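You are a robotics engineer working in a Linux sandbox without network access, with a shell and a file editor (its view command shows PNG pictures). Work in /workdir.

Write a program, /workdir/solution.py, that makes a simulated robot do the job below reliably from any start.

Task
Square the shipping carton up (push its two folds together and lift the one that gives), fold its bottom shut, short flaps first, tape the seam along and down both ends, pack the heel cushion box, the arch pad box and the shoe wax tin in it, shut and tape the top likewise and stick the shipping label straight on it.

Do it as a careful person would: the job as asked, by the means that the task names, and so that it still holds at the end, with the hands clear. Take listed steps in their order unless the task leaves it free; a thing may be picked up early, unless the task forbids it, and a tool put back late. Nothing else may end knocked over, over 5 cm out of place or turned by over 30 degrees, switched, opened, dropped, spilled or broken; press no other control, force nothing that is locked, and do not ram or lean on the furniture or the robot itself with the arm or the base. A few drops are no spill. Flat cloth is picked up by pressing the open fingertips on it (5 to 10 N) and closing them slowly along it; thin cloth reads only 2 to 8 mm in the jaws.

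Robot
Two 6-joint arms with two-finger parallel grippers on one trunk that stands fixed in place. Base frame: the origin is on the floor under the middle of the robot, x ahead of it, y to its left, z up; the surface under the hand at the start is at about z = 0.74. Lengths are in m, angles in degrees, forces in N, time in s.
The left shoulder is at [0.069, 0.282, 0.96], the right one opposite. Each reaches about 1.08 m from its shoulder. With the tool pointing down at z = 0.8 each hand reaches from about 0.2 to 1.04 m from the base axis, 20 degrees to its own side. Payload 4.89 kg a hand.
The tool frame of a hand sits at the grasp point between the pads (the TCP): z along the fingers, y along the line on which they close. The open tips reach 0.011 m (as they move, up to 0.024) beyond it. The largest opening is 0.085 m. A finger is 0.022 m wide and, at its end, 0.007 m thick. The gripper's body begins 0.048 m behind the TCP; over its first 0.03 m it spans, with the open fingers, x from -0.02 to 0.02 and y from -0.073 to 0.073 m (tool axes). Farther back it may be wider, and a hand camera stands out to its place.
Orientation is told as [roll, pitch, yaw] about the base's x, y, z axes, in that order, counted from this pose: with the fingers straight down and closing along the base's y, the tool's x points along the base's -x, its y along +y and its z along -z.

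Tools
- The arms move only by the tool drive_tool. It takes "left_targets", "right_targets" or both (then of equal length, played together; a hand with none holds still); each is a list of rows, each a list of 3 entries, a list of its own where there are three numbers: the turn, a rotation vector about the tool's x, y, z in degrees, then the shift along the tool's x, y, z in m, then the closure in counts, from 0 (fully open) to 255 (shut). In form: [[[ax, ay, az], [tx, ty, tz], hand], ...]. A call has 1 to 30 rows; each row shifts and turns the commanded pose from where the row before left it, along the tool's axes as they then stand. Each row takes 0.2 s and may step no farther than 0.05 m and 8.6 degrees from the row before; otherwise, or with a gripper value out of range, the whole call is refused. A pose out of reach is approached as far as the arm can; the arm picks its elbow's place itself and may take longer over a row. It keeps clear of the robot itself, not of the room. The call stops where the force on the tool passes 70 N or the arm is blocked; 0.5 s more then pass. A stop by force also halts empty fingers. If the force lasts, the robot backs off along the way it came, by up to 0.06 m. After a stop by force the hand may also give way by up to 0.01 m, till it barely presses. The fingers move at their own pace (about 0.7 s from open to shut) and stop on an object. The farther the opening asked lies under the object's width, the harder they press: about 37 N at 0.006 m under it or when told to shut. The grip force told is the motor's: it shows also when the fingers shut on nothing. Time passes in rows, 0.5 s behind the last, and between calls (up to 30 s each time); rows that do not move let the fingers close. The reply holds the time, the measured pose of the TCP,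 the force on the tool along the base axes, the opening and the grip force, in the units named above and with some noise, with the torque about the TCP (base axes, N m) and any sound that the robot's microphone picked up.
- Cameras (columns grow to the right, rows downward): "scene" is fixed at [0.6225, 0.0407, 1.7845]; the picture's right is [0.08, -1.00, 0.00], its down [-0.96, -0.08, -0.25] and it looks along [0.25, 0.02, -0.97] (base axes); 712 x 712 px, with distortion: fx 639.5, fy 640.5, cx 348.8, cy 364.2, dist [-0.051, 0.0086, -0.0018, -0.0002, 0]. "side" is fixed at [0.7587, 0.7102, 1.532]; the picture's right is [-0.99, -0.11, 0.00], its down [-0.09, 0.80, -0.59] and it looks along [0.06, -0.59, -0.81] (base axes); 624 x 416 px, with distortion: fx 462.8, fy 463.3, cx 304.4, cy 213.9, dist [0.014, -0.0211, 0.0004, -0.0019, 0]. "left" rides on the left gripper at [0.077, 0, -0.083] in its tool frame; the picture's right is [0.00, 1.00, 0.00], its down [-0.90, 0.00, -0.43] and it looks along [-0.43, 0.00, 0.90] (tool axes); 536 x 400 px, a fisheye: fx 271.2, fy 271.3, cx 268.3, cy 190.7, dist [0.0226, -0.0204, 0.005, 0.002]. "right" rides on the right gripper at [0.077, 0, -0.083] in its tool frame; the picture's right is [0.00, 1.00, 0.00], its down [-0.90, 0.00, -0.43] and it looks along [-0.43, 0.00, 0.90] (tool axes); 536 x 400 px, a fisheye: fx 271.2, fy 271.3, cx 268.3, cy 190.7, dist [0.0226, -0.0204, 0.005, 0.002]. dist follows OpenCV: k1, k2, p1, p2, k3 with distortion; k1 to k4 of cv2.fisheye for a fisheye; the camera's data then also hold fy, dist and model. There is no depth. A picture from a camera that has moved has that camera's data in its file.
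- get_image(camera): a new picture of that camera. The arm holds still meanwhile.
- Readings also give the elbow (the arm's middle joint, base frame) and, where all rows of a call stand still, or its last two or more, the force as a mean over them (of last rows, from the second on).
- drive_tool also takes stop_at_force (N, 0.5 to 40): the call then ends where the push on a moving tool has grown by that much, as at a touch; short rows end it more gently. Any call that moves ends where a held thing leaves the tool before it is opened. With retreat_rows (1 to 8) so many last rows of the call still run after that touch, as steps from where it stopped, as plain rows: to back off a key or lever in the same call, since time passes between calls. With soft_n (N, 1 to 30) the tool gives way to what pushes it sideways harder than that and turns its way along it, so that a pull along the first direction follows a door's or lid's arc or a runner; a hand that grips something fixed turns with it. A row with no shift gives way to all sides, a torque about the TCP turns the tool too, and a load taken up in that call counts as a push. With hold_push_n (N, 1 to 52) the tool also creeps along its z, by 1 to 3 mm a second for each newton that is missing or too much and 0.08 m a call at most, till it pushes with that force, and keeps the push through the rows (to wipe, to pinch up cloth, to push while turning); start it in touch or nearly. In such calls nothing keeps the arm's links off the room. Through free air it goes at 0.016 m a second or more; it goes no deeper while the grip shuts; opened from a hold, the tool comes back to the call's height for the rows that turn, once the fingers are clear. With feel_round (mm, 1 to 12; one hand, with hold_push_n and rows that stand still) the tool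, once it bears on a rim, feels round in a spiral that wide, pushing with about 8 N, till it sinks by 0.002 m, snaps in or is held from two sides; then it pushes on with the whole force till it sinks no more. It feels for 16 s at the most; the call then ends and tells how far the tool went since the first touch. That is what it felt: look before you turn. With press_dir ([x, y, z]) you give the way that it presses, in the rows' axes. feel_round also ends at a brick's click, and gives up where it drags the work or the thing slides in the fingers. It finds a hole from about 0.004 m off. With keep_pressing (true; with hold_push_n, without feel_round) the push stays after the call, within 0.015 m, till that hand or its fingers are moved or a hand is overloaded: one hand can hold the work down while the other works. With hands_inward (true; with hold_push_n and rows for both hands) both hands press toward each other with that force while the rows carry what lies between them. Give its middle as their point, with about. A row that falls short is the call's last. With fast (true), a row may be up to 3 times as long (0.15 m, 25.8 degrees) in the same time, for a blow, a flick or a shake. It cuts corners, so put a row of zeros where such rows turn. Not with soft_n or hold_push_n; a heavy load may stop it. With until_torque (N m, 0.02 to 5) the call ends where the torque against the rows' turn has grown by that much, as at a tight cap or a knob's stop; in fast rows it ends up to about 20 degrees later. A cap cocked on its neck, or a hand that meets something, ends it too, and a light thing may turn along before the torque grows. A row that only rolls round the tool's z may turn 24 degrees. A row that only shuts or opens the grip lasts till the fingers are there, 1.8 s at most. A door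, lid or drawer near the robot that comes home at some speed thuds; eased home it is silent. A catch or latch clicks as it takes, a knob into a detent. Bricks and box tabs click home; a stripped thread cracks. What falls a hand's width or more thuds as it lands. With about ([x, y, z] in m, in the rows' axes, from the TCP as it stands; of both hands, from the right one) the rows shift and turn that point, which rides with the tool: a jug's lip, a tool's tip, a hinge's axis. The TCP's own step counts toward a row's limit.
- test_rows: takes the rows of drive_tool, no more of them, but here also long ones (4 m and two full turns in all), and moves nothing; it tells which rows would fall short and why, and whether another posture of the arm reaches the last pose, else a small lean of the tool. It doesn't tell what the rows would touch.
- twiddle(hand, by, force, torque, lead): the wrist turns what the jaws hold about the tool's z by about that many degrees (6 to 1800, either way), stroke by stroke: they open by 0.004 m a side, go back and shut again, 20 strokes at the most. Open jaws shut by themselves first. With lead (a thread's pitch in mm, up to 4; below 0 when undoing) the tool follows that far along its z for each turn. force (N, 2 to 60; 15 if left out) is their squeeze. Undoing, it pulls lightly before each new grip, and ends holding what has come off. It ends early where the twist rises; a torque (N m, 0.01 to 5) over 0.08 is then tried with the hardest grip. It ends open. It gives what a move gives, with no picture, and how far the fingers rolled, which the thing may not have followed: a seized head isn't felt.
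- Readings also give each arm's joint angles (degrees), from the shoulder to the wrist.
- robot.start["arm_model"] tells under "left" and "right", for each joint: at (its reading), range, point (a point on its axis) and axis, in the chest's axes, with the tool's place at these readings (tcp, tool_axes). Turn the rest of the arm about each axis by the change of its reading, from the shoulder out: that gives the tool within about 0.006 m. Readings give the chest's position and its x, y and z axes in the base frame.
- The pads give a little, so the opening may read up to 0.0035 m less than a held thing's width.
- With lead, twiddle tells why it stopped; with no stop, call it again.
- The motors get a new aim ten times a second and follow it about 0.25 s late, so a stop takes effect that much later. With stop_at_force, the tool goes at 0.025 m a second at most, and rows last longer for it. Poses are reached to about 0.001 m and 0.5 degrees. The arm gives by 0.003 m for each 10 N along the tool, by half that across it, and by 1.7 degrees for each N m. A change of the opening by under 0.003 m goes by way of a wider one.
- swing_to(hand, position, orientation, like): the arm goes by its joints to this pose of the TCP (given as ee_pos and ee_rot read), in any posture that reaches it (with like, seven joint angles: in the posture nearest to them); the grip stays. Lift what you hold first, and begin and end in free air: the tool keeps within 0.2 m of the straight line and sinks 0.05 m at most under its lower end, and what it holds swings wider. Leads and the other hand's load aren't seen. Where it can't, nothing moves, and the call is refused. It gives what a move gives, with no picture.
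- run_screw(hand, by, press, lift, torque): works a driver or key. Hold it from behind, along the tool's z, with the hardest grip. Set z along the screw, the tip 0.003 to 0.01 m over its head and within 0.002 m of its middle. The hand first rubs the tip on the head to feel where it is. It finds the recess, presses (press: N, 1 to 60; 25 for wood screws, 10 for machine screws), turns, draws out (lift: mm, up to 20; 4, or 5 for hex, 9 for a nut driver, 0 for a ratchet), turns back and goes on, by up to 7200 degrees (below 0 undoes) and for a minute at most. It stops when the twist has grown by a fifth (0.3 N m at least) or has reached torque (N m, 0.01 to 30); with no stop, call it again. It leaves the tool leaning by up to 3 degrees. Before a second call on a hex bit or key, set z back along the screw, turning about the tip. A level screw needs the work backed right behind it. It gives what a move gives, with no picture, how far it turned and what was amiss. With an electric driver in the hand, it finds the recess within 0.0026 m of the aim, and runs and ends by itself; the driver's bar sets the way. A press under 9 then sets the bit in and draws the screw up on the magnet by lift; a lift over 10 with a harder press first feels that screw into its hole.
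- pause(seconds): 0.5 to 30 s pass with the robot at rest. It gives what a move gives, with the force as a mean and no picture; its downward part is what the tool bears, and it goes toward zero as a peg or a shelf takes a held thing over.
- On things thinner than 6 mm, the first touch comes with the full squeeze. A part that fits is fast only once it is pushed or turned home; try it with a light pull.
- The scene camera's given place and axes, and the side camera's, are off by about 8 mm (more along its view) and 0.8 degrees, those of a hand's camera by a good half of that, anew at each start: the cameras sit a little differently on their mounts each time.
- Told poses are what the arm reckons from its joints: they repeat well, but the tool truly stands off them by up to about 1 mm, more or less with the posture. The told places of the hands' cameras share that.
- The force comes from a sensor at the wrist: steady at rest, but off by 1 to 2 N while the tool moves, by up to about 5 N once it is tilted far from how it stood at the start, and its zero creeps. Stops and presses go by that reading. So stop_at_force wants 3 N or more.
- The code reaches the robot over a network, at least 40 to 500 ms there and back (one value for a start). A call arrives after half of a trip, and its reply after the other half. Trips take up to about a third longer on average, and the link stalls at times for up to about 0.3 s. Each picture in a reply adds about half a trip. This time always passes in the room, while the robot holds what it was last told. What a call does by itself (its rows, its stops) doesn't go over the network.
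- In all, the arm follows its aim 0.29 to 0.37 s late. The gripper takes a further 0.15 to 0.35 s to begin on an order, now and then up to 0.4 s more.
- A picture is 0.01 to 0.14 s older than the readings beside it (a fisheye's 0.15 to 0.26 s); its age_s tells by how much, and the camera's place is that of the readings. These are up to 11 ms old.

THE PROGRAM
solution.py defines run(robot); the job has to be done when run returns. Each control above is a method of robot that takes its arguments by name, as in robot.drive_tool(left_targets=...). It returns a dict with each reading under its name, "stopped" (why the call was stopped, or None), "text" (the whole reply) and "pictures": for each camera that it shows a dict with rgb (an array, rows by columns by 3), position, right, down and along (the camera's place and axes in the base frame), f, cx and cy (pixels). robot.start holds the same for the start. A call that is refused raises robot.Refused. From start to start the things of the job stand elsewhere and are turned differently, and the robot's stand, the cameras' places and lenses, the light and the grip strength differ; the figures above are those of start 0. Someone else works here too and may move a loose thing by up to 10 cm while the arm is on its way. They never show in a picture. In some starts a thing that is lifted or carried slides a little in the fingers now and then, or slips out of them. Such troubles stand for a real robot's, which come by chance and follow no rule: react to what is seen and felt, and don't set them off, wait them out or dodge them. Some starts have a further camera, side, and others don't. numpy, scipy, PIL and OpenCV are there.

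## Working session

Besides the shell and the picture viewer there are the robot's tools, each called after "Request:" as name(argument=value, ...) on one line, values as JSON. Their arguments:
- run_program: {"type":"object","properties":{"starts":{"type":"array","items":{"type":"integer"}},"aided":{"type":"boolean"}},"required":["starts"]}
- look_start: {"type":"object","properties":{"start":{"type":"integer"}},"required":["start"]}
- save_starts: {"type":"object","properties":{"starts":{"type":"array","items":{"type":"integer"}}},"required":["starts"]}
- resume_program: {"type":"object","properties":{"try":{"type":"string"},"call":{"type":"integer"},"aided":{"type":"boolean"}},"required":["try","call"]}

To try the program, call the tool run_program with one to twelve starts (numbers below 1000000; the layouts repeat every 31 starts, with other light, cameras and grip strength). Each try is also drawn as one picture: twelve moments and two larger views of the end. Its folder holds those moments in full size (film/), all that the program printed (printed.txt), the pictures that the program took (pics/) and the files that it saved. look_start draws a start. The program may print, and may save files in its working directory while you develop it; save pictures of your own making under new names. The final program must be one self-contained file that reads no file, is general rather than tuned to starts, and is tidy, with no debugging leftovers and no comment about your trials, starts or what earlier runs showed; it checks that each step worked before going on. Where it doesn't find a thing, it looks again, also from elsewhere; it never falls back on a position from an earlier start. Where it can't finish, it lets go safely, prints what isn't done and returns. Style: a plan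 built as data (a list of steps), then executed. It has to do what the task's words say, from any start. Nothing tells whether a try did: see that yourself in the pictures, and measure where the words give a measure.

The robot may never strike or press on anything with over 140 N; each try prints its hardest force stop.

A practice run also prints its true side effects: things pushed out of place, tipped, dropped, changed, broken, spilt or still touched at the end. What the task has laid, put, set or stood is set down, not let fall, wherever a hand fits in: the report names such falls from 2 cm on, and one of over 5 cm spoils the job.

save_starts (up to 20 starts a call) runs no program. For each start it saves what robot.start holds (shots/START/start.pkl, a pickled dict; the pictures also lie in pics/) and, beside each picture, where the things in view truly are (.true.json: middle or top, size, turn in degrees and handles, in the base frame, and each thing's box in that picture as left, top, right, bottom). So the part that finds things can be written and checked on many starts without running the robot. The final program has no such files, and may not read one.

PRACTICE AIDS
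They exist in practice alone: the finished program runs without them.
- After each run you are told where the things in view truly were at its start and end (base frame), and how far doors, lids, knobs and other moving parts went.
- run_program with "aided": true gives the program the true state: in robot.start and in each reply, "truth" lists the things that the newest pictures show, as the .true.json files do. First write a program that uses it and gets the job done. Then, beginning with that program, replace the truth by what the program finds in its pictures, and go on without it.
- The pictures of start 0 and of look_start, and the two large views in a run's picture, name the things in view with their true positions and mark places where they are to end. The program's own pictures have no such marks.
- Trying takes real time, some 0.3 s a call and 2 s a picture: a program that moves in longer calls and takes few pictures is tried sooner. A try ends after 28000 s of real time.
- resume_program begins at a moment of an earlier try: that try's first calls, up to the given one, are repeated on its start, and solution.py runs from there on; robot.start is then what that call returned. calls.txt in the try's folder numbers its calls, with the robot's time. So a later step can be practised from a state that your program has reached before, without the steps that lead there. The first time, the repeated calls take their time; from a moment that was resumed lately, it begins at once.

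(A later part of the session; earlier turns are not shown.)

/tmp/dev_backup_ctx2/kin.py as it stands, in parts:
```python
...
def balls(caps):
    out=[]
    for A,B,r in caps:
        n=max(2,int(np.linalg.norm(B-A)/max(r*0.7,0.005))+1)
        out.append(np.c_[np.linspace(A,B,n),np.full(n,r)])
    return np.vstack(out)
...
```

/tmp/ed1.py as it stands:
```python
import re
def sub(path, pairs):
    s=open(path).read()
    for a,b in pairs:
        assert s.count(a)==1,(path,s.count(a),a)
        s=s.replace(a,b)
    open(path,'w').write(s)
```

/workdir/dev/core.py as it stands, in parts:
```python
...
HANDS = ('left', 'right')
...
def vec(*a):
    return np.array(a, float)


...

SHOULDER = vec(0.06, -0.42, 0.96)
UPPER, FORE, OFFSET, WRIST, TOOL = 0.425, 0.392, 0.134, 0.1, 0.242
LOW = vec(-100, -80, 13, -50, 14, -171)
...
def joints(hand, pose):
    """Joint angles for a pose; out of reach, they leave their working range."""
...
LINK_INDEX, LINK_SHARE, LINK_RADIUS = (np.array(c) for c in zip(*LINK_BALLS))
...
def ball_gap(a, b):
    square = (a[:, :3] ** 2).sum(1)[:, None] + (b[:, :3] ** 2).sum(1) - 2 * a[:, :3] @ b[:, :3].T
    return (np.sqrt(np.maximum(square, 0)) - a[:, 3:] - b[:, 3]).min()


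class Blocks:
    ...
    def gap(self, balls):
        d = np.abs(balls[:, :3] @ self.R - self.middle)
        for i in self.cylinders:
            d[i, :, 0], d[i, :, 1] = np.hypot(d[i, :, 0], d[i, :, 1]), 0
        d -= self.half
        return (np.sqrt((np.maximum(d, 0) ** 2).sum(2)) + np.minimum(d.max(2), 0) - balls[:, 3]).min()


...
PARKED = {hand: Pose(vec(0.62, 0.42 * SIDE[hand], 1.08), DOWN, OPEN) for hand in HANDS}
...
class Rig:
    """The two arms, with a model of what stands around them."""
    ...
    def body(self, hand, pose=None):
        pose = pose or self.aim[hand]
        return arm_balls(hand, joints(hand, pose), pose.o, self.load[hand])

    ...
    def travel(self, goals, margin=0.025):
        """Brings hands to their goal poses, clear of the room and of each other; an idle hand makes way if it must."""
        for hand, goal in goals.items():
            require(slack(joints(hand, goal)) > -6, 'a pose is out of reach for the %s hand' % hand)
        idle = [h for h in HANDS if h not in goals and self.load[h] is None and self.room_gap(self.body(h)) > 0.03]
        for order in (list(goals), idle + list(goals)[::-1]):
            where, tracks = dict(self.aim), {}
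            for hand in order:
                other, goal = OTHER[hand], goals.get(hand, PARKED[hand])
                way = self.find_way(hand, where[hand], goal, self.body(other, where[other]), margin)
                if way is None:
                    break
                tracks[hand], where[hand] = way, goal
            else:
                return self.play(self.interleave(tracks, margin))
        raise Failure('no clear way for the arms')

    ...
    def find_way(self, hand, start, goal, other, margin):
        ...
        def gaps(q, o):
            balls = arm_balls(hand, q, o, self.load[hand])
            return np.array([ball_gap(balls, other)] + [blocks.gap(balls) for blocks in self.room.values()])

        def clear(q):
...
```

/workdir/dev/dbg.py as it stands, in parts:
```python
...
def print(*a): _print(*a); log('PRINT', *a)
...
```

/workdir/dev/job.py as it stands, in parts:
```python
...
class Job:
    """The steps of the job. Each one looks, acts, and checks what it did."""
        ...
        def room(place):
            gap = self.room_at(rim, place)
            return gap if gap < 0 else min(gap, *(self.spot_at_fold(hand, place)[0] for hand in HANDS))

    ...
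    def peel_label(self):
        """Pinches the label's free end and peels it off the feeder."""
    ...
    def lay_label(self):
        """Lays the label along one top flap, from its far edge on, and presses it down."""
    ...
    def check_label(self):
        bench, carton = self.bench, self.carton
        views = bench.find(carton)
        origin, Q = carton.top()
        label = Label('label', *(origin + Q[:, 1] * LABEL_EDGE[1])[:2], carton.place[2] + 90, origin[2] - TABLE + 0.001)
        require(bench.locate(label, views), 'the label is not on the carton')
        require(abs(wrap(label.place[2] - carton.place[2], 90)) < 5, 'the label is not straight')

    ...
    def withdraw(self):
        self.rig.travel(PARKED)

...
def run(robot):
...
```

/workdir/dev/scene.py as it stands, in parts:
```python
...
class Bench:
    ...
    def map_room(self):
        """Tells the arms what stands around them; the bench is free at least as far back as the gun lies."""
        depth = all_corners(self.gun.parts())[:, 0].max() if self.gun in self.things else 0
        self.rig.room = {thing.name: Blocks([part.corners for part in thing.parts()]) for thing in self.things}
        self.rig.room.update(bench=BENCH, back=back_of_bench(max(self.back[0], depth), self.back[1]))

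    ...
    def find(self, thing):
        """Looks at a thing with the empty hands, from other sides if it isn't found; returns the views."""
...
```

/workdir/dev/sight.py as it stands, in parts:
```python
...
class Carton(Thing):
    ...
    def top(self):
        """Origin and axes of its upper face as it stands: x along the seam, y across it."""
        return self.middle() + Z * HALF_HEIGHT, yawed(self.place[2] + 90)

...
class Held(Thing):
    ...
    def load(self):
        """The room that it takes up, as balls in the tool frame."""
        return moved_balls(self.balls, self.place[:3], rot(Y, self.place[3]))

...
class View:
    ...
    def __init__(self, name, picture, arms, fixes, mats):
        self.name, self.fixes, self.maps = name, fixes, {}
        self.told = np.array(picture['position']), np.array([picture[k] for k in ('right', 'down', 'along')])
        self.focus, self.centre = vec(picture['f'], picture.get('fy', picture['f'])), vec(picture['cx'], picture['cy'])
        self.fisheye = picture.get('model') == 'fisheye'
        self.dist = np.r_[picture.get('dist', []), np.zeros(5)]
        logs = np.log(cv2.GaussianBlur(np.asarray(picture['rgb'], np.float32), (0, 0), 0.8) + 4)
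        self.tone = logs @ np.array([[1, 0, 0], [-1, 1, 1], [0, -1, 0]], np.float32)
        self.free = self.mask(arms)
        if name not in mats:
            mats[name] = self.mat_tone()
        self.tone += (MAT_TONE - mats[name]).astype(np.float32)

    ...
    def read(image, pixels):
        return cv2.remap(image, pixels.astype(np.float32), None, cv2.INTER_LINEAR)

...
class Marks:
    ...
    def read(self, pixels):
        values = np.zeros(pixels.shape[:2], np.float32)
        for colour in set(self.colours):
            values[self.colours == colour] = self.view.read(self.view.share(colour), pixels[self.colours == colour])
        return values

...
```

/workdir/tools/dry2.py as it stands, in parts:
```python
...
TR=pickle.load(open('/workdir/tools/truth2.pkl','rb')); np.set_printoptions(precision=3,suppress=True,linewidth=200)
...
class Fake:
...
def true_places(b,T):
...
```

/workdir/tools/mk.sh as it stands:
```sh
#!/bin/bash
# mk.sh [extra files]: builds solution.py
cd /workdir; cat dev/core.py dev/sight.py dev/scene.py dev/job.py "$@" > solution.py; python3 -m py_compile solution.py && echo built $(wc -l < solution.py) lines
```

```bash
cd /workdir; cat dev/dbg.py; cat tools/dry2.py
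```

```text
# ==== development harness (not part of the final program)
import sys, pickle, base64, zlib, time, traceback
from copy import deepcopy
_log = open('log.txt', 'w')
_print = print
def log(*a): _log.write(' '.join(str(v) for v in a) + '\n'); _log.flush()
def print(*a): _print(*a); log('PRINT', *a)
np.set_printoptions(precision=1, suppress=True, linewidth=200)
FALLBACK = False
RESUME = None
D = dict(n=0, truth={}, views=[], fits=[], states={})
def mm(v): return ' '.join('%.1f' % (x * 1000) for x in v)
def nn(v, f='%.1f'): return ' '.join(f % x for x in v)
def caller():
    f = sys._getframe(2); tag = ''
    while f.f_code.co_name in ('play', 'move', 'travel', 'grip', 'roll', 'lay', 'approach', 'pause', 'shoot', 'find', 'bear_down', '<listcomp>', 'call', '_shoot'):
        if f.f_code.co_name in ('travel', 'grip', 'approach', 'find'): tag += '/' + f.f_code.co_name[:2]
        f = f.f_back
    return '%s:%d%s' % (f.f_code.co_name, f.f_lineno, tag)
class Spy:
    def __init__(s, robot): s.r = robot; s.start = robot.start; s.Refused = robot.Refused
    def __getattr__(s, name):
        def call(**kw):
            who = caller(); l = getattr(s.r, name)(**kw); D['n'] += 1
            if l.get('truth'):
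                for t in l['truth']: D['truth'][t['name']] = t
                D['fresh'] = {t['name'] for t in l['truth']} | D.get('fresh', set())
            if name == 'get_image': return l
            D['fresh'] = set()
            hs = [h for h in HANDS if h + '_targets' in kw]
            if name == 'pause' and kw['seconds'] < 0.6: return l
            out = '%3d %5.1f %s[%d]' % (D['n'], l['t'], who, len(kw[hs[0] + '_targets']) if hs else 0)
            for h in hs or HANDS:
                out += ' |%s %s F%s o%.1f' % (h[0], nn(np.array(l[h + '_ee_pos']) * 1000, '%.0f'), nn(l[h + '_contact_force']), l[h + '_opening'] * 1000)
            if who.startswith(('take', 'tape', 'turn_gun')) and 'right' in hs: out += ' T%s g%.0f' % (nn(l['right_ft_torque'], '%.2f'), l['right_grip_force'])
            if l.get('stopped'): out += ' STOP ' + str(l['stopped'])[8:60]
            for ln in l['text'].split('\n'):
                if 'heard' in ln or 'reach' in ln: out += ' ' + ln[:150]
            log(out)
            return l
        return call
def true_place(th):
    T = D['truth']
    if isinstance(th, Carton):
        g = lambda n: T.get('shipping carton ' + n)
        if 'shipping carton' not in D['fresh'] or not (g('back wall') and g('left wall') and g('right wall')): return None
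        mid = (np.array(T['shipping carton']['centre']) + g('back wall')['centre']) / 2
        a = np.array(g('left wall')['centre']) - g('right wall')['centre']
        end = 'bottom' if th.tipped == BOTTOM_UP else 'top'
        fl = [np.mean([(g('%s %s flap' % (s, end)) or {'now': np.nan})['now'] for s in ss]) for ss in (('left', 'right'), ('front', 'back'))] if th.is_standing() else [0, 0]
        return np.r_[mid[:2], np.degrees(np.arctan2(-a[0], a[1])), g('left wall')['now'], fl, th.tipped]
    name = {'tape gun': 'red tape gun', 'label feeder': 'shipping label', 'label': 'shipping label'}.get(th.name, th.name)
    if name not in D['fresh']: return None
    t = T[name]; c = np.array(t['centre']); y = t['yaw']
    if isinstance(th, Gun): c = c - yawed(y) @ vec(-0.1425, 0.0515, 0)
    if isinstance(th, Label): y += 90
    if isinstance(th, Feeder) and abs(c[2] - 0.815) > 0.003: return None
    y = th.place[2] + wrap(y - th.place[2], 180 if not isinstance(th, Gun) else 360)
    if isinstance(th, Tin): y = th.place[2]
    return np.r_[c[:2], y, th.place[3:]]
_settle = Rig.settle
def settle(self, hands):
    before = dict(self.aim); _settle(self, hands)
    for h in hands:
        if self.aim[h] is not before[h]: log('   SYNC', h, mm(self.aim[h].p - before[h].p), nn(turn_between(before[h].R, self.aim[h].R)))
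Rig.settle = settle
def tell():
    o = []
    for n, t in D['truth'].items():
        if n not in D['fresh']: continue
        m = n.replace('shipping ', '').replace('carton ', '')
        if 'now' in t:
            if abs(t['now']) > 0.6 and 'back wall' not in m and 'right wall' not in m: o.append('%s=%.0f' % (''.join(w[0] for w in m.split()), t['now']))
        elif n == 'shipping carton': o.append('z%.0f tilt%s' % (t['centre'][2] * 1000, t.get('tilt')))
    return ' '.join(sorted(o))
_View = View.__init__
def _view_init(self, name, picture, arms, fixes, mats):
    self.index = len(D['views'])
    D['views'].append(dict(name=name, call=D['n'], picture={k: v for k, v in picture.items() if k != 'rgb'}, arms=arms.astype(np.float32), mats=dict(mats)))
    _View(self, name, picture, arms, fixes, mats)
View.__init__ = _view_init
_refine = refine
def refine(thing, place, views, others=(), *a, **k):
    fit = _refine(thing, place, views, others, *a, **k)
    D['last'] = D.get('last', []) + [fit]
    if isinstance(thing, Held):
        D['fits'].append(dict(call=D['n'], thing=deepcopy(thing), views=[v.index for v in views], others=others, fixes=deepcopy(views[0].fixes), truth=deepcopy(D['truth'])))
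        log('   HELD#%d' % (len(D['fits']) - 1), thing.name, mm(fit.place[:3]), '%.1f share %.2f firm %.0f seen %d' % (fit.place[3], fit.share, fit.firmness, fit.seen))
    return fit
_locate = Bench.locate
def locate(self, thing, views, *a, **k):
    D['last'] = []; before = thing.place.copy(); c0 = time.process_time()
    rec = dict(call=D['n'], thing=deepcopy(thing), views=[v.index for v in views], others=self.others(thing), fixes=deepcopy(self.fixes), args=(a, k))
    ok = _locate(self, thing, views, *a, **k)
    tp = true_place(thing); rec.update(true=tp, result=thing.place.copy(), ok=ok); D['fits'].append(rec)
    fit = next((f for f in D['last'] if np.array_equal(f.place[:3], thing.place[:3])), None) or max(D['last'], key=lambda f: f.share)
    out = '   %s#%d %s %s %s | sh %.2f fm %.0f n %d fits %d cpu %.1f' % ('loc' if ok else 'NOTFOUND', len(D['fits']) - 1, thing.name[:9], mm(thing.place[:2]), nn(thing.place[2:] * ([1, 1000, 1][:len(thing.place) - 2] if len(thing.place) in (4, 5) and not isinstance(thing, Gun) else 1)), fit.share, fit.firmness, fit.seen, len(D['last']), time.process_time() - c0)
    bad = False
    if tp is not None:
        e = thing.place - tp; out += ' | err %s %s' % (mm(e[:2]), nn(e[2:6] if isinstance(thing, Carton) else e[2:3]))
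        bad = np.linalg.norm(e[:2]) > 0.007 or abs(e[2]) > 4 or (isinstance(thing, Carton) and (abs(e[3]) > 6 or np.abs(e[4:6]).max() > 25))
        if isinstance(thing, Carton): out += ' ' + tell()
        if bad: out += ' BAD'
        if FALLBACK and (bad or (not ok and not k.get('region'))): thing.place = tp; ok = True; out += ' ->truth'
    if bad or not ok or isinstance(thing, Carton) or not any(thing is t for t in self.things) or np.linalg.norm(thing.place[:2] - before[:2]) > 0.003: log(out)
    return ok
Bench.locate = locate
_contrast = View.tape_contrast
def _tc(self, points, normal):
    c = _contrast(self, points, normal); D.setdefault('tc', []).append('%s%s' % ('|' * (self.name == 'scene'), '-' if c is None else '%.0f' % (c * 100))); return c
View.tape_contrast = _tc
_cover = View.cover
def _cv(self, points, colour):
    log('   cover', colour, 'free %.2f' % self.read(self.free, self.project(points)).mean(), ' '.join('%s %.3f' % (c, _cover(self, points, 'printed ' + c)) for c in ('blue', 'yellow', 'red')), 'view', self.index)
    return _cover(self, points, colour)
View.cover = _cv
_require = require
def require(condition, complaint):
    _require(condition, complaint)
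_choose = Rig.choose
def choose(self, options, stations, ignore=(), enough=0.02):
    o = _choose(self, options, stations, ignore, enough)
    if not isinstance(o, Pose) and self.leeway(stations(o), ignore) < 0.02: log('      choose', o if not isinstance(o, tuple) else [v for v in o if np.isscalar(v)], '%.3f' % self.leeway(stations(o), ignore))
    return o
Rig.choose = choose
class _P(pickle.Pickler):
    def persistent_id(s, o):
        if isinstance(o, Spy): return 'robot'
        if isinstance(o, View): return 'none'
        if isinstance(o, type) and globals().get(o.__name__) is o and o.__module__ == Job.__module__: return 'cls:' + o.__name__
        if isinstance(o, dict) and 'pictures' in o and 'left_ee_pos' in o: return 'reading'
def freeze(o):
    import io; b = io.BytesIO(); _P(b).dump(o); return b.getvalue()
def thaw(b, robot=None):
    import io
    class U(pickle.Unpickler):
        def persistent_load(s, i): return None if i == 'none' else robot if i == 'robot' else robot and robot.start if i == 'reading' else globals()[i[4:]]
    return U(io.BytesIO(b)).load()
def dump():
    b = freeze({k: D[k] for k in ('views', 'fits', 'states')}); open('dump.pkl', 'wb').write(b)
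def _watched(number, step):
    def action(job, *a):
        D['states'][D['n']] = (number, freeze(job)); dump()
        log('== step', number, step.title, 'after call', D['n'], 'rss', __import__('resource').getrusage(0).ru_maxrss >> 10)
        try: return step.action(job, *a)
        except Exception as e:
            log('FAILURE', e, [(f.name, f.lineno) for f in traceback.extract_tb(e.__traceback__)][1:]); raise
        finally:
            if D.get('tc'): log('   tape', ' '.join(D.pop('tc')))
    return step._replace(action=action)
PLAN = [_watched(i, s) for i, s in enumerate(PLAN)]
_run, _Job = run, Job.__init__
def run(robot):
    global PLAN
    spy = Spy(robot)
    if RESUME:
        D['n'], number, blob = pickle.loads(zlib.decompress(base64.b64decode(RESUME)))
        def init(self, robot):
            _Job(self, robot); self.__dict__.update(thaw(blob, spy).__dict__); globals().get('MIGRATE', len)(self.__dict__); Bench.calibrate = lambda self, views: None
        Job.__init__ = init; PLAN = PLAN[number:]
    if globals().get('LAST_STEP'): PLAN = PLAN[:len(PLAN) - (STEPS - 1 - LAST_STEP)]
    try: _run(spy)
    except Exception: log(traceback.format_exc()); raise
    finally: dump()
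STEPS = len(PLAN)
# dry2.py starts... : kinematic dry run of the whole plan with stubbed vision
import sys,os,time,pickle,builtins
src=''.join(open('/workdir/dev/%s.py'%n).read() for n in('core','sight','scene','job'))
exec(compile(src,'solution.py','exec'))
TR=pickle.load(open('/workdir/tools/truth2.pkl','rb')); np.set_printoptions(precision=3,suppress=True,linewidth=200)
VERB=os.environ.get('V'); LIM=float(os.environ.get('LIM',0.003))
class Fake:
    def __init__(s,st):
        s.t=0; s.n=0; s.pics=0; s.P={h:Pose(st[h+'_ee_pos'],Rotation.from_euler('xyz',st[h+'_ee_rot'],degrees=True).as_matrix()@DOWN,st[h+'_opening']) for h in HANDS}; s.job=None; s.tq=0; s.start=s.rd(); s.notes={}; s.width=None
    def rd(s):
        d={'t':s.t,'stopped':None,'text':'heard: rip'}; s.tq+=0.6
        for h in HANDS:
            d[h+'_ee_pos']=s.P[h].p.tolist(); d[h+'_ee_rot']=Rotation.from_matrix(s.P[h].R@DOWN).as_euler('xyz',degrees=True).tolist(); d[h+'_opening']=s.P[h].o; d[h+'_contact_force']=[0,0,0]; d[h+'_grip_force']=35; d[h+'_ft_torque']=[-s.tq*.64,-s.tq*.77,0]
            if s.job and s.width and s.width[0]==h and s.P[h].o<s.width[1]: d[h+'_opening']=s.width[1]
        return d
    def pause(s,seconds): s.t+=seconds+0.3; return s.rd()
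    def drive_tool(s,left_targets=None,right_targets=None,**kw):
        T={h:t for h,t in zip(HANDS,(left_targets,right_targets)) if t}; s.n+=1; n=len(next(iter(T.values()))); worst={}; rig=s.job.rig
        f=sys._getframe().f_back; trav=False
        while f.f_code.co_name in('play','move','travel','grip','roll','lay','approach'): trav|=f.f_code.co_name=='travel'; f=f.f_back
        for i in range(n):
            for h,t in T.items():
                a,d,g=t[i]; P=s.P[h]
                assert np.linalg.norm(d)<=0.05 and np.linalg.norm(a)<=8.6,(a,d)
                q0=joints(h,P); s.P[h]=P=Pose(P.p+P.R@d,P.R@Rotation.from_rotvec(np.radians(a)).as_matrix(),OPEN*(1-g/255)); q=joints(h,P)
                if slack(q)<-2: worst[h+' limit']=np.round(q)
                if np.abs(q-q0).max()>30: worst[h+' jump']=np.round(q-q0)
            if i%2 and i<n-1: continue
            B={h:rig.body(h,s.P[h].opened(max(s.P[h].o,s.width[1] if s.width and s.width[0]==h and rig.load[h] is not None else 0))) for h in HANDS}
            G={'arms':ball_gap(*B.values())}; G.update({h[0]+'-'+k:b.gap(B[h]) for h in T for k,b in rig.room.items()})
            for k,v in G.items():
                if k[2:]=='carton' and not trav and f.f_code.co_name not in('pack','set_down'): continue
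                if k[2:]=='bench' and f.f_code.co_name in('open_up','gives','make_room','set_square','take','set_down','put_back'): continue
                if f.f_code.co_name in('take','set_down','put_back') and (k[2:] in('order board',) or f.f_code.co_name=='take' and k[2:]==f.f_locals['thing'].name and (n==1 or k[2]=='s')): continue
                if f.f_code.co_name=='set_down' and k[2:]=='carton': v=rig.room['carton'].gap(B[k[0]=='l' and 'left' or 'right'][lambda_(B[k[0]=='l' and 'left' or 'right'])]) if 0 else rig.room['carton'].gap((lambda b:b[b[:,2]>TABLE+0.035])(B['left' if k[0]=='l' else 'right']))
                if f.f_code.co_name=='label' and k=='r-label feeder': continue
                if v<LIM: worst[k]=round(float(min(v,worst.get(k,1))),4)
        s.t+=0.2*n+0.8
        if worst: print('   !!',s.title,'|',f.f_code.co_name,f.f_lineno,'travel' if trav else '',worst)
        r=s.rd()
        if f.f_code.co_name=='tape' and f.f_locals.get('steepness',0)>=55: r['text']='heard: snap'
        if f.f_code.co_name=='set_down' and 'stop_at_force' in kw: r['stopped']='touch'
        return r
def true_places(b,T):
    t=T['shipping carton inside']; y=t['yaw']+90; c=np.array(t['top'])+yawed(y)@vec(0.045,-0.09,0); b.carton.place[:3]=c[0],c[1],y
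    ok=True
    for th,n in [(b.gun,'red tape gun'),(b.feeder,'shipping label'),(b.board,'arch pad box')]+[(g,g.name) for g in b.goods.values()]:
        t=T.get(n)
        if not t and n=='shipping label' and 'label feeder' in T: t=dict(T['label feeder']); t['centre']=np.array(t['centre'])-yawed(t['yaw']+90)@X*0.014
        if not t: print('missing',n); ok=False; continue
        c=np.array(t['centre']); y=t['yaw']
        if th is b.gun: c=c-yawed(y)@vec(-0.1425,0.0515,0)
        if th is b.feeder: y+=90
        th.place[:3]=c[0],c[1],y; b.things.append(th)
    b.things.append(b.carton); b.back=(max(1.02,b.gun.place[0]+0.07),b.carton.place[1]+0.27); b.map_room(); b.surveyed=True; b.gun_at_first=b.gun.place.copy(); return ok
def shoot(self,*c): self.rig.pause(); self.rig.robot.t+=0.5*len(c); self.rig.robot.pics+=len(c); return []
RNG=np.random.default_rng(0); SEED=int(os.environ.get('SEED',0))
def noisy_locate(self,thing,views,rigid=False,region=None):
    if SEED and thing is self.carton and not rigid:
        N=lambda s: np.clip(RNG.normal(0,s),-2*s,2*s); t=self.rig.robot.title; p=thing.place
        if t.startswith('make room'): p[:3]+=N(.004),N(.002),N(.7)
        elif t.startswith('push'): p[:3]+=N(.002),N(.002),N(.5); thing.place=thing.sheared(17+N(1.5))
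        elif t.startswith('set the'): p[:3]+=N(.002),N(.003),N(1); thing.place=thing.sheared(81+N(2))
        elif t.startswith(('stand','turn its','lay the')): p[:3]+=N(.003),N(.003),N(1.5); p[3]=88+N(1) if thing.bottom_shut else 85+N(2)
        else: p[:3]+=N(.001),N(.001),N(.5)
    return True
Bench.shoot=shoot; Bench.locate=noisy_locate
def is_packed(self,a):
    self.map_room(); self.rig.travel(self.viewpoints(self.carton.foot(), ['left'], self.side, away=0.05, up=0.38)); return True
Bench.is_packed=is_packed
Job.see_hold=lambda self,h: self.bench.shoot(h)
refine=lambda *a,**k: Fit(0,0,0,0)
Rig.bear_down=Bench.calibrate=lambda *a: None
_take=Job.take
def take(self,hand,thing,grasp,width,*a): self.rig.robot.width=(hand,width); _take(self,hand,thing,grasp,width,*a)
Job.take=take
_sd=Job.set_down
def sd(self,*a): _sd(self,*a); self.rig.robot.width=None
Job.set_down=sd
_choose=Rig.choose
def choose(self,options,stations,ignore=(),enough=0.02):
    o=_choose(self,options,stations,ignore,enough); l=self.leeway(stations(o),ignore)
    if (VERB or l<min(enough-0.004,0.008)) and not isinstance(o,(Pose,np.ndarray)) and not(isinstance(o,tuple) and isinstance(o[1],(Pose,np.ndarray))): print('      choose',self.robot.title,o,'%.3f'%l)
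    return o
Rig.choose=choose
if __name__=='__main__':
  for s in map(int,sys.argv[1:]):
    st=pickle.load(open(f'/workdir/shots/{s}/start.pkl','rb')); F=Fake(st); F.job=job=Job(F); t0=time.process_time(); print('== start',s); F.title='survey'
    job.rig.travel({h: camera_pose(vec(0.55, 0.03 + 0.3 * SIDE[h], 1.2), vec(0.82, 0.03 + 0.28 * SIDE[h], TABLE)) for h in HANDS})
    if not true_places(job.bench,TR[s]): continue
    if SEED:
        RNG=np.random.default_rng(SEED*100+s); job.rig.random=np.random.default_rng(SEED)
        for th in job.bench.things: th.place[:3]+=RNG.normal(0,1,3)*(.0015,.0015,.5)
        job.bench.map_room()
    print('   flat',job.carton.place[:3],'->',job.sliding_way()[-1:],'work',job.work_place())
    for step in PLAN[1:]:
        F.title=step.title; t1=F.t; c1=time.process_time()
        try: step.action(job,*step.arguments)
        except Failure as e:
            import traceback; print('   FAIL',step.title,e,[(f.name,f.lineno) for f in traceback.extract_tb(e.__traceback__)][1:]); break
        if VERB: print('   %-40s sim %.0f cpu %.1f'%(step.title,F.t-t1,time.process_time()-c1))
    print('   calls',F.n,'pics',F.pics,'sim',round(F.t),'cpu',round(time.process_time()-t0,1))
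```

```bash
cd /workdir; cat > /tmp/short.py <<'E'
import sys
sys.argv=['x']
exec(open('/workdir/tools/dry2.py').read().split("if __name__=='__main__':")[0])
s=int(os.environ['S']); st=pickle.load(open(f'/workdir/shots/{s}/start.pkl','rb')); F=Fake(st); F.job=job=Job(F); F.title='x'
true_places(job.bench,TR[s]); c=job.carton; c.bottom_shut=c.opened=True
c.place=np.array([float(os.environ['CX']),float(os.environ['CY']),51,89,90,88,270.]); job.bench.things=[t for t in job.bench.things if not isinstance(t,Article)]; job.bench.map_room()
job.rig.travel(PARKED)
job.peel_label(); job.lay_label()
rig=job.rig
_play=rig.play
def play(tracks,*a,**k):
    n=max(len(t) for t in tracks.values())
    for i in range(n):
        P={h:tracks[h][min(i,len(tracks[h])-1)] for h in tracks}
        print(i,*[(h[0],np.round(P[h].p*1000).astype(int).tolist(),np.round(joints(h,P[h])).astype(int).tolist()) for h in P],'gap %.3f'%ball_gap(*[rig.body(h,P[h]) for h in HANDS]))
    return _play(tracks,*a,**k)
rig.play=play
print({h:(rig.aim[h].p,joints(h,rig.aim[h])) for h in HANDS}, ball_gap(*[rig.body(h) for h in HANDS]))
job.bench.find(c)
E
S=19 CX=0.735 CY=0.025 python3 /tmp/short.py; S=20 CX=0.734 CY=0.039 python3 /tmp/short.py; grep -n -B1 -A3 "fell short" runs/058_start229/log.txt | cut -c1-400
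```

```text
   !! x | peel_label 1936  {'r-label feeder': 0.0004}
{'left': (array([0.674, 0.029, 0.933]), array([ 20.184,  40.352,  63.861,  94.034,  85.034, 160.18 ])), 'right': (array([0.602, 0.084, 0.941]), array([ 49.11 ,  44.844,  78.068, 126.462, 151.941,  -4.021]))} 0.05658938539992214
0 ('l', [684, 30, 978], [20, 40, 57, 87, 85, 160]) ('r', [573, 75, 903], [50, 44, 81, 123, 147, -5]) gap 0.079
1 ('l', [688, 31, 1001], [20, 40, 54, 84, 85, 160]) ('r', [546, 64, 873], [50, 43, 84, 120, 143, -5]) gap 0.115
2 ('l', [686, 34, 1007], [20, 39, 56, 86, 85, 152]) ('r', [516, 52, 846], [50, 43, 87, 117, 139, -6]) gap 0.136
3 ('l', [684, 36, 1013], [19, 37, 58, 87, 85, 144]) ('r', [483, 37, 821], [51, 42, 90, 114, 135, -6]) gap 0.142
4 ('l', [682, 39, 1019], [19, 36, 59, 89, 85, 136]) ('r', [448, 20, 800], [51, 41, 93, 112, 131, -7]) gap 0.149
5 ('l', [679, 42, 1025], [19, 34, 61, 91, 85, 128]) ('r', [411, 2, 782], [51, 41, 95, 109, 126, -7]) gap 0.160
6 ('l', [676, 46, 1030], [19, 33, 63, 93, 85, 120]) ('r', [373, -17, 768], [52, 40, 98, 106, 122, -8]) gap 0.169
7 ('l', [673, 49, 1035], [19, 31, 65, 94, 85, 113]) ('r', [334, -37, 758], [52, 39, 101, 103, 118, -8]) gap 0.177
8 ('l', [670, 52, 1041], [19, 30, 67, 96, 85, 105]) ('r', [295, -58, 752], [52, 38, 104, 100, 114, -9]) gap 0.184
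9 ('l', [667, 55, 1046], [18, 28, 69, 98, 85, 97]) ('r', [255, -78, 749], [53, 38, 107, 97, 110, -9]) gap 0.191
10 ('l', [663, 59, 1051], [18, 26, 71, 100, 85, 89]) ('r', [216, -99, 751], [53, 37, 109, 94, 106, -10]) gap 0.198
11 ('l', [659, 62, 1056], [18, 25, 73, 101, 85, 81]) ('r', [177, -119, 755], [53, 36, 112, 91, 101, -11]) gap 0.206
12 ('l', [655, 65, 1060], [18, 23, 75, 103, 85, 73]) ('r', [140, -138, 763], [54, 36, 115, 88, 97, -11]) gap 0.212
13 ('l', [651, 69, 1065], [18, 22, 77, 105, 85, 65]) ('r', [174, -111, 777], [50, 32, 113, 90, 96, -14]) gap 0.224
14 ('l', [646, 72, 1069], [18, 20, 79, 107, 85, 58]) ('r', [211, -88, 795], [47, 29, 111, 92, 94, -16]) gap 0.192
15 ('l', [642, 76, 1074], [17, 19, 81, 108, 85, 50]) ('r', [245, -71, 815], [44, 26, 109, 93, 92, -18]) gap 0.171
16 ('l', [637, 79, 1078], [17, 17, 83, 110, 85, 42]) ('r', [281, -58, 839], [41, 24, 107, 94, 91, -20]) gap 0.124
17 ('l', [632, 83, 1082], [17, 16, 85, 112, 85, 34]) ('r', [318, -48, 867], [38, 21, 105, 96, 89, -23]) gap 0.074
18 ('l', [626, 86, 1085], [17, 14, 87, 114, 85, 26]) ('r', [349, -43, 893], [35, 18, 104, 97, 88, -24]) gap 0.049
19 ('l', [621, 90, 1089], [17, 12, 89, 115, 85, 18]) ('r', [380, -41, 922], [32, 16, 102, 98, 86, -26]) gap 0.055
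20 ('l', [615, 94, 1092], [17, 11, 91, 117, 85, 10]) ('r', [410, -42, 953], [30, 14, 101, 99, 85, -28]) gap 0.077
21 ('l', [609, 97, 1095], [16, 9, 93, 119, 85, 3]) ('r', [438, -47, 987], [27, 11, 99, 100, 84, -30]) gap 0.084
22 ('l', [603, 101, 1098], [16, 8, 95, 121, 85, -5]) ('r', [465, -53, 1022], [24, 9, 97, 101, 82, -32]) gap 0.088
23 ('l', [597, 105, 1101], [16, 6, 97, 122, 85, -13]) ('r', [489, -63, 1060], [22, 6, 96, 102, 81, -34]) gap 0.098
24 ('l', [597, 105, 1061], [16, 8, 101, 128, 85, -13]) ('r', [511, -75, 1099], [19, 4, 94, 104, 80, -36]) gap 0.109
25 ('l', [597, 105, 1061], [16, 8, 101, 128, 85, -13]) ('r', [529, -89, 1139], [17, 2, 93, 105, 78, -37]) gap 0.115
26 ('l', [597, 105, 1061], [16, 8, 101, 128, 85, -13]) ('r', [544, -105, 1181], [14, -1, 91, 106, 77, -39]) gap 0.132
27 ('l', [597, 105, 1061], [16, 8, 101, 128, 85, -13]) ('r', [576, -104, 1148], [13, 4, 92, 110, 77, -40]) gap 0.116
28 ('l', [597, 105, 1061], [16, 8, 101, 128, 85, -13]) ('r', [606, -104, 1113], [13, 8, 92, 115, 77, -41]) gap 0.110
29 ('l', [597, 105, 1061], [16, 8, 101, 128, 85, -13]) ('r', [634, -105, 1077], [12, 12, 92, 119, 76, -41]) gap 0.109
30 ('l', [597, 105, 1061], [16, 8, 101, 128, 85, -13]) ('r', [644, -105, 1061], [12, 14, 92, 121, 76, -42]) gap 0.111
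   !! x | peel_label 1936  {'r-label feeder': 0.0004}
{'left': (array([0.673, 0.043, 0.933]), array([ 19.203,  39.203,  65.811,  94.754,  85.208, 159.21 ])), 'right': (array([0.601, 0.098, 0.941]), array([ 49.878,  46.027,  75.371, 123.507, 151.979,  -2.388]))} 0.05658938540353678
0 ('l', [683, 44, 978], [19, 39, 59, 88, 85, 159]) ('r', [589, 63, 913], [48, 44, 79, 119, 149, -1]) gap 0.049
1 ('l', [687, 45, 1001], [19, 39, 56, 85, 85, 159]) ('r', [573, 26, 888], [47, 43, 83, 115, 146, 1]) gap 0.065
2 ('l', [685, 48, 1007], [19, 38, 58, 86, 85, 151]) ('r', [556, -6, 869], [45, 42, 87, 112, 144, 2]) gap 0.083
3 ('l', [683, 51, 1013], [18, 36, 60, 88, 85, 143]) ('r', [534, -39, 852], [44, 40, 90, 108, 141, 4]) gap 0.105
4 ('l', [680, 54, 1019], [18, 34, 61, 90, 85, 135]) ('r', [510, -72, 838], [43, 39, 94, 104, 139, 5]) gap 0.119
5 ('l', [678, 57, 1025], [18, 33, 63, 91, 85, 127]) ('r', [483, -104, 827], [41, 37, 97, 101, 136, 6]) gap 0.136
6 ('l', [675, 60, 1030], [18, 31, 65, 93, 85, 119]) ('r', [453, -136, 819], [40, 36, 101, 97, 134, 8]) gap 0.159
7 ('l', [672, 63, 1035], [18, 30, 67, 95, 85, 112]) ('r', [421, -167, 815], [38, 35, 104, 94, 131, 9]) gap 0.172
8 ('l', [669, 67, 1041], [17, 28, 69, 97, 85, 104]) ('r', [387, -196, 814], [37, 33, 108, 90, 129, 10]) gap 0.185
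9 ('l', [665, 70, 1046], [17, 27, 71, 98, 85, 96]) ('r', [352, -223, 816], [36, 32, 111, 86, 127, 12]) gap 0.204
10 ('l', [662, 73, 1051], [17, 25, 73, 100, 85, 88]) ('r', [315, -248, 822], [34, 31, 115, 83, 124, 13]) gap 0.228
11 ('l', [658, 77, 1056], [17, 24, 75, 102, 85, 80]) ('r', [278, -270, 831], [33, 29, 118, 79, 122, 14]) gap 0.255
12 ('l', [654, 80, 1060], [17, 22, 77, 103, 85, 72]) ('r', [241, -290, 843], [32, 28, 122, 76, 119, 16]) gap 0.268
13 ('l', [649, 83, 1065], [17, 21, 79, 105, 85, 64]) ('r', [261, -269, 843], [30, 27, 119, 78, 115, 11]) gap 0.235
14 ('l', [645, 87, 1069], [16, 19, 81, 107, 85, 56]) ('r', [290, -246, 844], [28, 25, 115, 80, 112, 7]) gap 0.202
15 ('l', [640, 90, 1074], [16, 18, 82, 109, 85, 49]) ('r', [322, -223, 849], [27, 24, 112, 83, 109, 2]) gap 0.161
16 ('l', [635, 94, 1078], [16, 16, 84, 110, 85, 41]) ('r', [357, -200, 859], [25, 23, 108, 85, 105, -2]) gap 0.129
17 ('l', [630, 97, 1082], [16, 14, 86, 112, 85, 33]) ('r', [394, -179, 875], [24, 22, 105, 88, 102, -7]) gap 0.112
18 ('l', [625, 101, 1085], [16, 13, 88, 114, 85, 25]) ('r', [425, -163, 892], [23, 21, 102, 90, 99, -11]) gap 0.092
19 ('l', [620, 104, 1089], [15, 11, 90, 116, 85, 17]) ('r', [457, -147, 913], [21, 19, 99, 92, 96, -14]) gap 0.084
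20 ('l', [614, 108, 1092], [15, 10, 92, 117, 85, 9]) ('r', [489, -134, 939], [20, 18, 96, 94, 93, -18]) gap 0.094
21 ('l', [608, 112, 1095], [15, 8, 94, 119, 85, 1]) ('r', [520, -122, 968], [19, 17, 93, 97, 90, -22]) gap 0.110
22 ('l', [602, 115, 1098], [15, 7, 96, 121, 85, -7]) ('r', [550, -112, 1001], [18, 16, 90, 99, 87, -26]) gap 0.120
23 ('l', [596, 119, 1101], [15, 5, 98, 122, 85, -14]) ('r', [578, -104, 1039], [16, 15, 88, 101, 85, -30]) gap 0.113
24 ('l', [596, 119, 1061], [15, 7, 102, 128, 85, -14]) ('r', [599, -99, 1071], [15, 15, 85, 103, 82, -33]) gap 0.105
25 ('l', [596, 119, 1061], [15, 7, 102, 128, 85, -14]) ('r', [618, -95, 1106], [14, 14, 83, 104, 80, -36]) gap 0.114
26 ('l', [596, 119, 1061], [15, 7, 102, 128, 85, -14]) ('r', [635, -92, 1142], [13, 13, 81, 106, 78, -39]) gap 0.125
27 ('l', [596, 119, 1061], [15, 7, 102, 128, 85, -14]) ('r', [643, -91, 1161], [13, 12, 79, 107, 77, -40]) gap 0.133
28 ('l', [596, 119, 1061], [15, 7, 102, 128, 85, -14]) ('r', [646, -91, 1118], [13, 13, 85, 113, 77, -40]) gap 0.123
29 ('l', [596, 119, 1061], [15, 7, 102, 128, 85, -14]) ('r', [644, -91, 1071], [13, 14, 90, 120, 77, -40]) gap 0.111
30 ('l', [596, 119, 1061], [15, 7, 102, 128, 85, -14]) ('r', [643, -91, 1061], [13, 15, 92, 121, 77, -40]) gap 0.111
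22-389 919.4 let_go:1992[3] |r 896 -350 1115 F0.5 2.0 1.5 o85.1 right hand out of reach, approached as far as the arm can: row 3 (row 3: joint 3 at its end (1 is at the shoulder); short by 0.02 m and 0.0 degrees)
23:FAILURE a hand fell short of its aim [('tape', 1779), ('take_gun', 1742), ('turn_gun_over', 1735), ('let_go', 1992), ('move', 326), ('play', 304), ('require', 2173), ('require', 26)]
24:PRINT Trouble while trying to tape the top: a hand fell short of its aim.
25-391 927.1 recover:1981/tr/fi[24] |l 682 154 1061 F0.0 -1.3 0.7 o85.1 |r 723 -153 1062 F0.2 2.1 1.9 o85.1
26-   loc#5 carton 737.0 5.0 48.6 88.9 114.5 52.2 270.0 | sh 0.85 fm 126 n 520 fits 5 cpu 0.8
27-== step 19 tape the top after call 395 rss 175
```

```bash
cd /workdir; cat > /tmp/ed_tr.py <<'E'
exec(open('/tmp/ed1.py').read().split('\nsub(')[0])
sub('dev/core.py',[
("""            return np.array([ball_gap(balls, other)] + [blocks.gap(balls) for blocks in self.room.values()])
""","""            off_trunk = balls[len(LINK_RADIUS):, 0].min() - TRUNK_FRONT
            return np.array([ball_gap(balls, other), off_trunk] + [blocks.gap(balls) for blocks in self.room.values()])
"""),
("""SHOULDER = vec(0.06, -0.42, 0.96)
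""","""SHOULDER, TRUNK_FRONT = vec(0.06, -0.42, 0.96), 0.25
"""),
("""clear of the room and of each other; an idle hand makes way if it must.""","""clear of the room and of the robot; an idle hand makes way if it must."""),
])
sub('dev/job.py',[
("""        bench, carton = self.bench, self.carton
        views = bench.find(carton)
        origin, Q = carton.top()
""","""        bench, carton = self.bench, self.carton
        self.withdraw()
        views = bench.find(carton)
        origin, Q = carton.top()
"""),
])
sub('tools/dry2.py',[
("""if __name__=='__main__':
""","""_fw=Rig.find_way
def fw(self,hand,start,goal,other,margin):
    c=time.process_time(); w=_fw(self,hand,start,goal,other,margin); c=time.process_time()-c
    if w is None: print('   ?? no way',self.robot.title,hand,'cpu %.1f'%c); return w
    P=np.array([start.p]+[p.p for p in w]); L=np.linalg.norm(np.diff(P,axis=0),axis=1).sum(); d=np.linalg.norm(goal.p-start.p)
    mx=min(self.body(hand,p)[len(LINK_RADIUS):,0].min() for p in w)
    if mx<0.3 or L-d>0.6 or P[:,2].min()<0.77: print('   ?? way',self.robot.title,hand,'minx %.3f minz %.3f len %.2f direct %.2f cpu %.1f'%(mx,P[:,2].min(),L,d,c))
    return w
Rig.find_way=fw
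if __name__=='__main__':
"""),
])
E
python3 /tmp/ed_tr.py; tools/mk.sh; (SEED=1 OMP_NUM_THREADS=1 python3 tools/dry2.py $(seq 16 30) > /tmp/d_b.txt 2>&1 &) ; SEED=1 OMP_NUM_THREADS=1 timeout 570 python3 tools/dry2.py $(seq 0 15) > /tmp/d_a.txt 2>&1; grep -h -E "^== |\?\?|FAIL|travel|limit|jump|arms" /tmp/d_a.txt /tmp/d_b.txt
```

```text
built 2085 lines
== start 0
== start 1
== start 2
== start 3
== start 4
== start 5
== start 6
== start 7
== start 8
== start 9
== start 10
== start 11
== start 12
== start 13
== start 14
   !! put the gun back | put_back 1679 travel {'r-carton': 0.0004}
== start 15
== start 16
== start 17
== start 18
   !! tape the top | tape 1844  {'arms': 0.0021}
   !! put the gun back | put_back 1679 travel {'r-carton': 0.0009}
== start 19
== start 20
== start 21
== start 22
== start 23
   !! put the gun back | put_back 1679 travel {'r-carton': 0.0005}
== start 24
   ?? way survey left minx 0.255 minz 1.011 len 0.55 direct 0.54 cpu 0.1
   !! put the gun back | put_back 1679 travel {'r-carton': 0.0007}
== start 25
== start 26
== start 27
== start 28
   !! put the gun back | put_back 1679 travel {'r-carton': 0.0009}
== start 29
== start 30
```

```bash
cd /workdir; cat > tools/ends2.py <<'E'
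# ends2.py run... : last left/right pictures, and those of the check of the bottom tape (plain builds)
import sys,glob,json,cv2,numpy as np
def tiles(run):
    js=sorted(glob.glob(f'/workdir/runs/{run}/pics/*.json'))
    hand=[j for j in js if j.endswith(('left.json','right.json'))]
    def z(j): return json.load(open(j))['position'][2]
    # the tape checks look from 0.2 m over the top face: bottom-up at z~1.135, top-up at z~1.046
    pairs=[(a,b) for a,b in zip(hand,hand[1:]) if a.endswith('left.json') and b.endswith('right.json')]
    low=[p for p in pairs if all(abs(z(j)-1.135)<0.008 for j in p)]
    top=[p for p in pairs if all(abs(z(j)-1.046)<0.008 for j in p)]
    out=[]
    for j in [*(low[-1] if low else pairs[0]),*(top[-1] if top else pairs[0]),pairs[-1][1]]:
        im=cv2.imread(j[:-5]+'.png'); out.append(cv2.resize(im[60:320,138:398],(200,200),interpolation=cv2.INTER_AREA))
    row=np.hstack(out); cv2.putText(row,run[9:],(4,16),0,0.6,(0,255,255),2); return row
rows=[tiles(r) for r in sys.argv[1:]]
if len(rows)%2: rows.append(rows[0]*0)
h=len(rows)//2
cv2.imwrite('/workdir/v/a.png',np.hstack([np.vstack(rows[:h]),np.vstack(rows[h:])]))
E
python3 tools/ends2.py $(cd runs; ls -d 063_*)
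```

```text
(no output)
```

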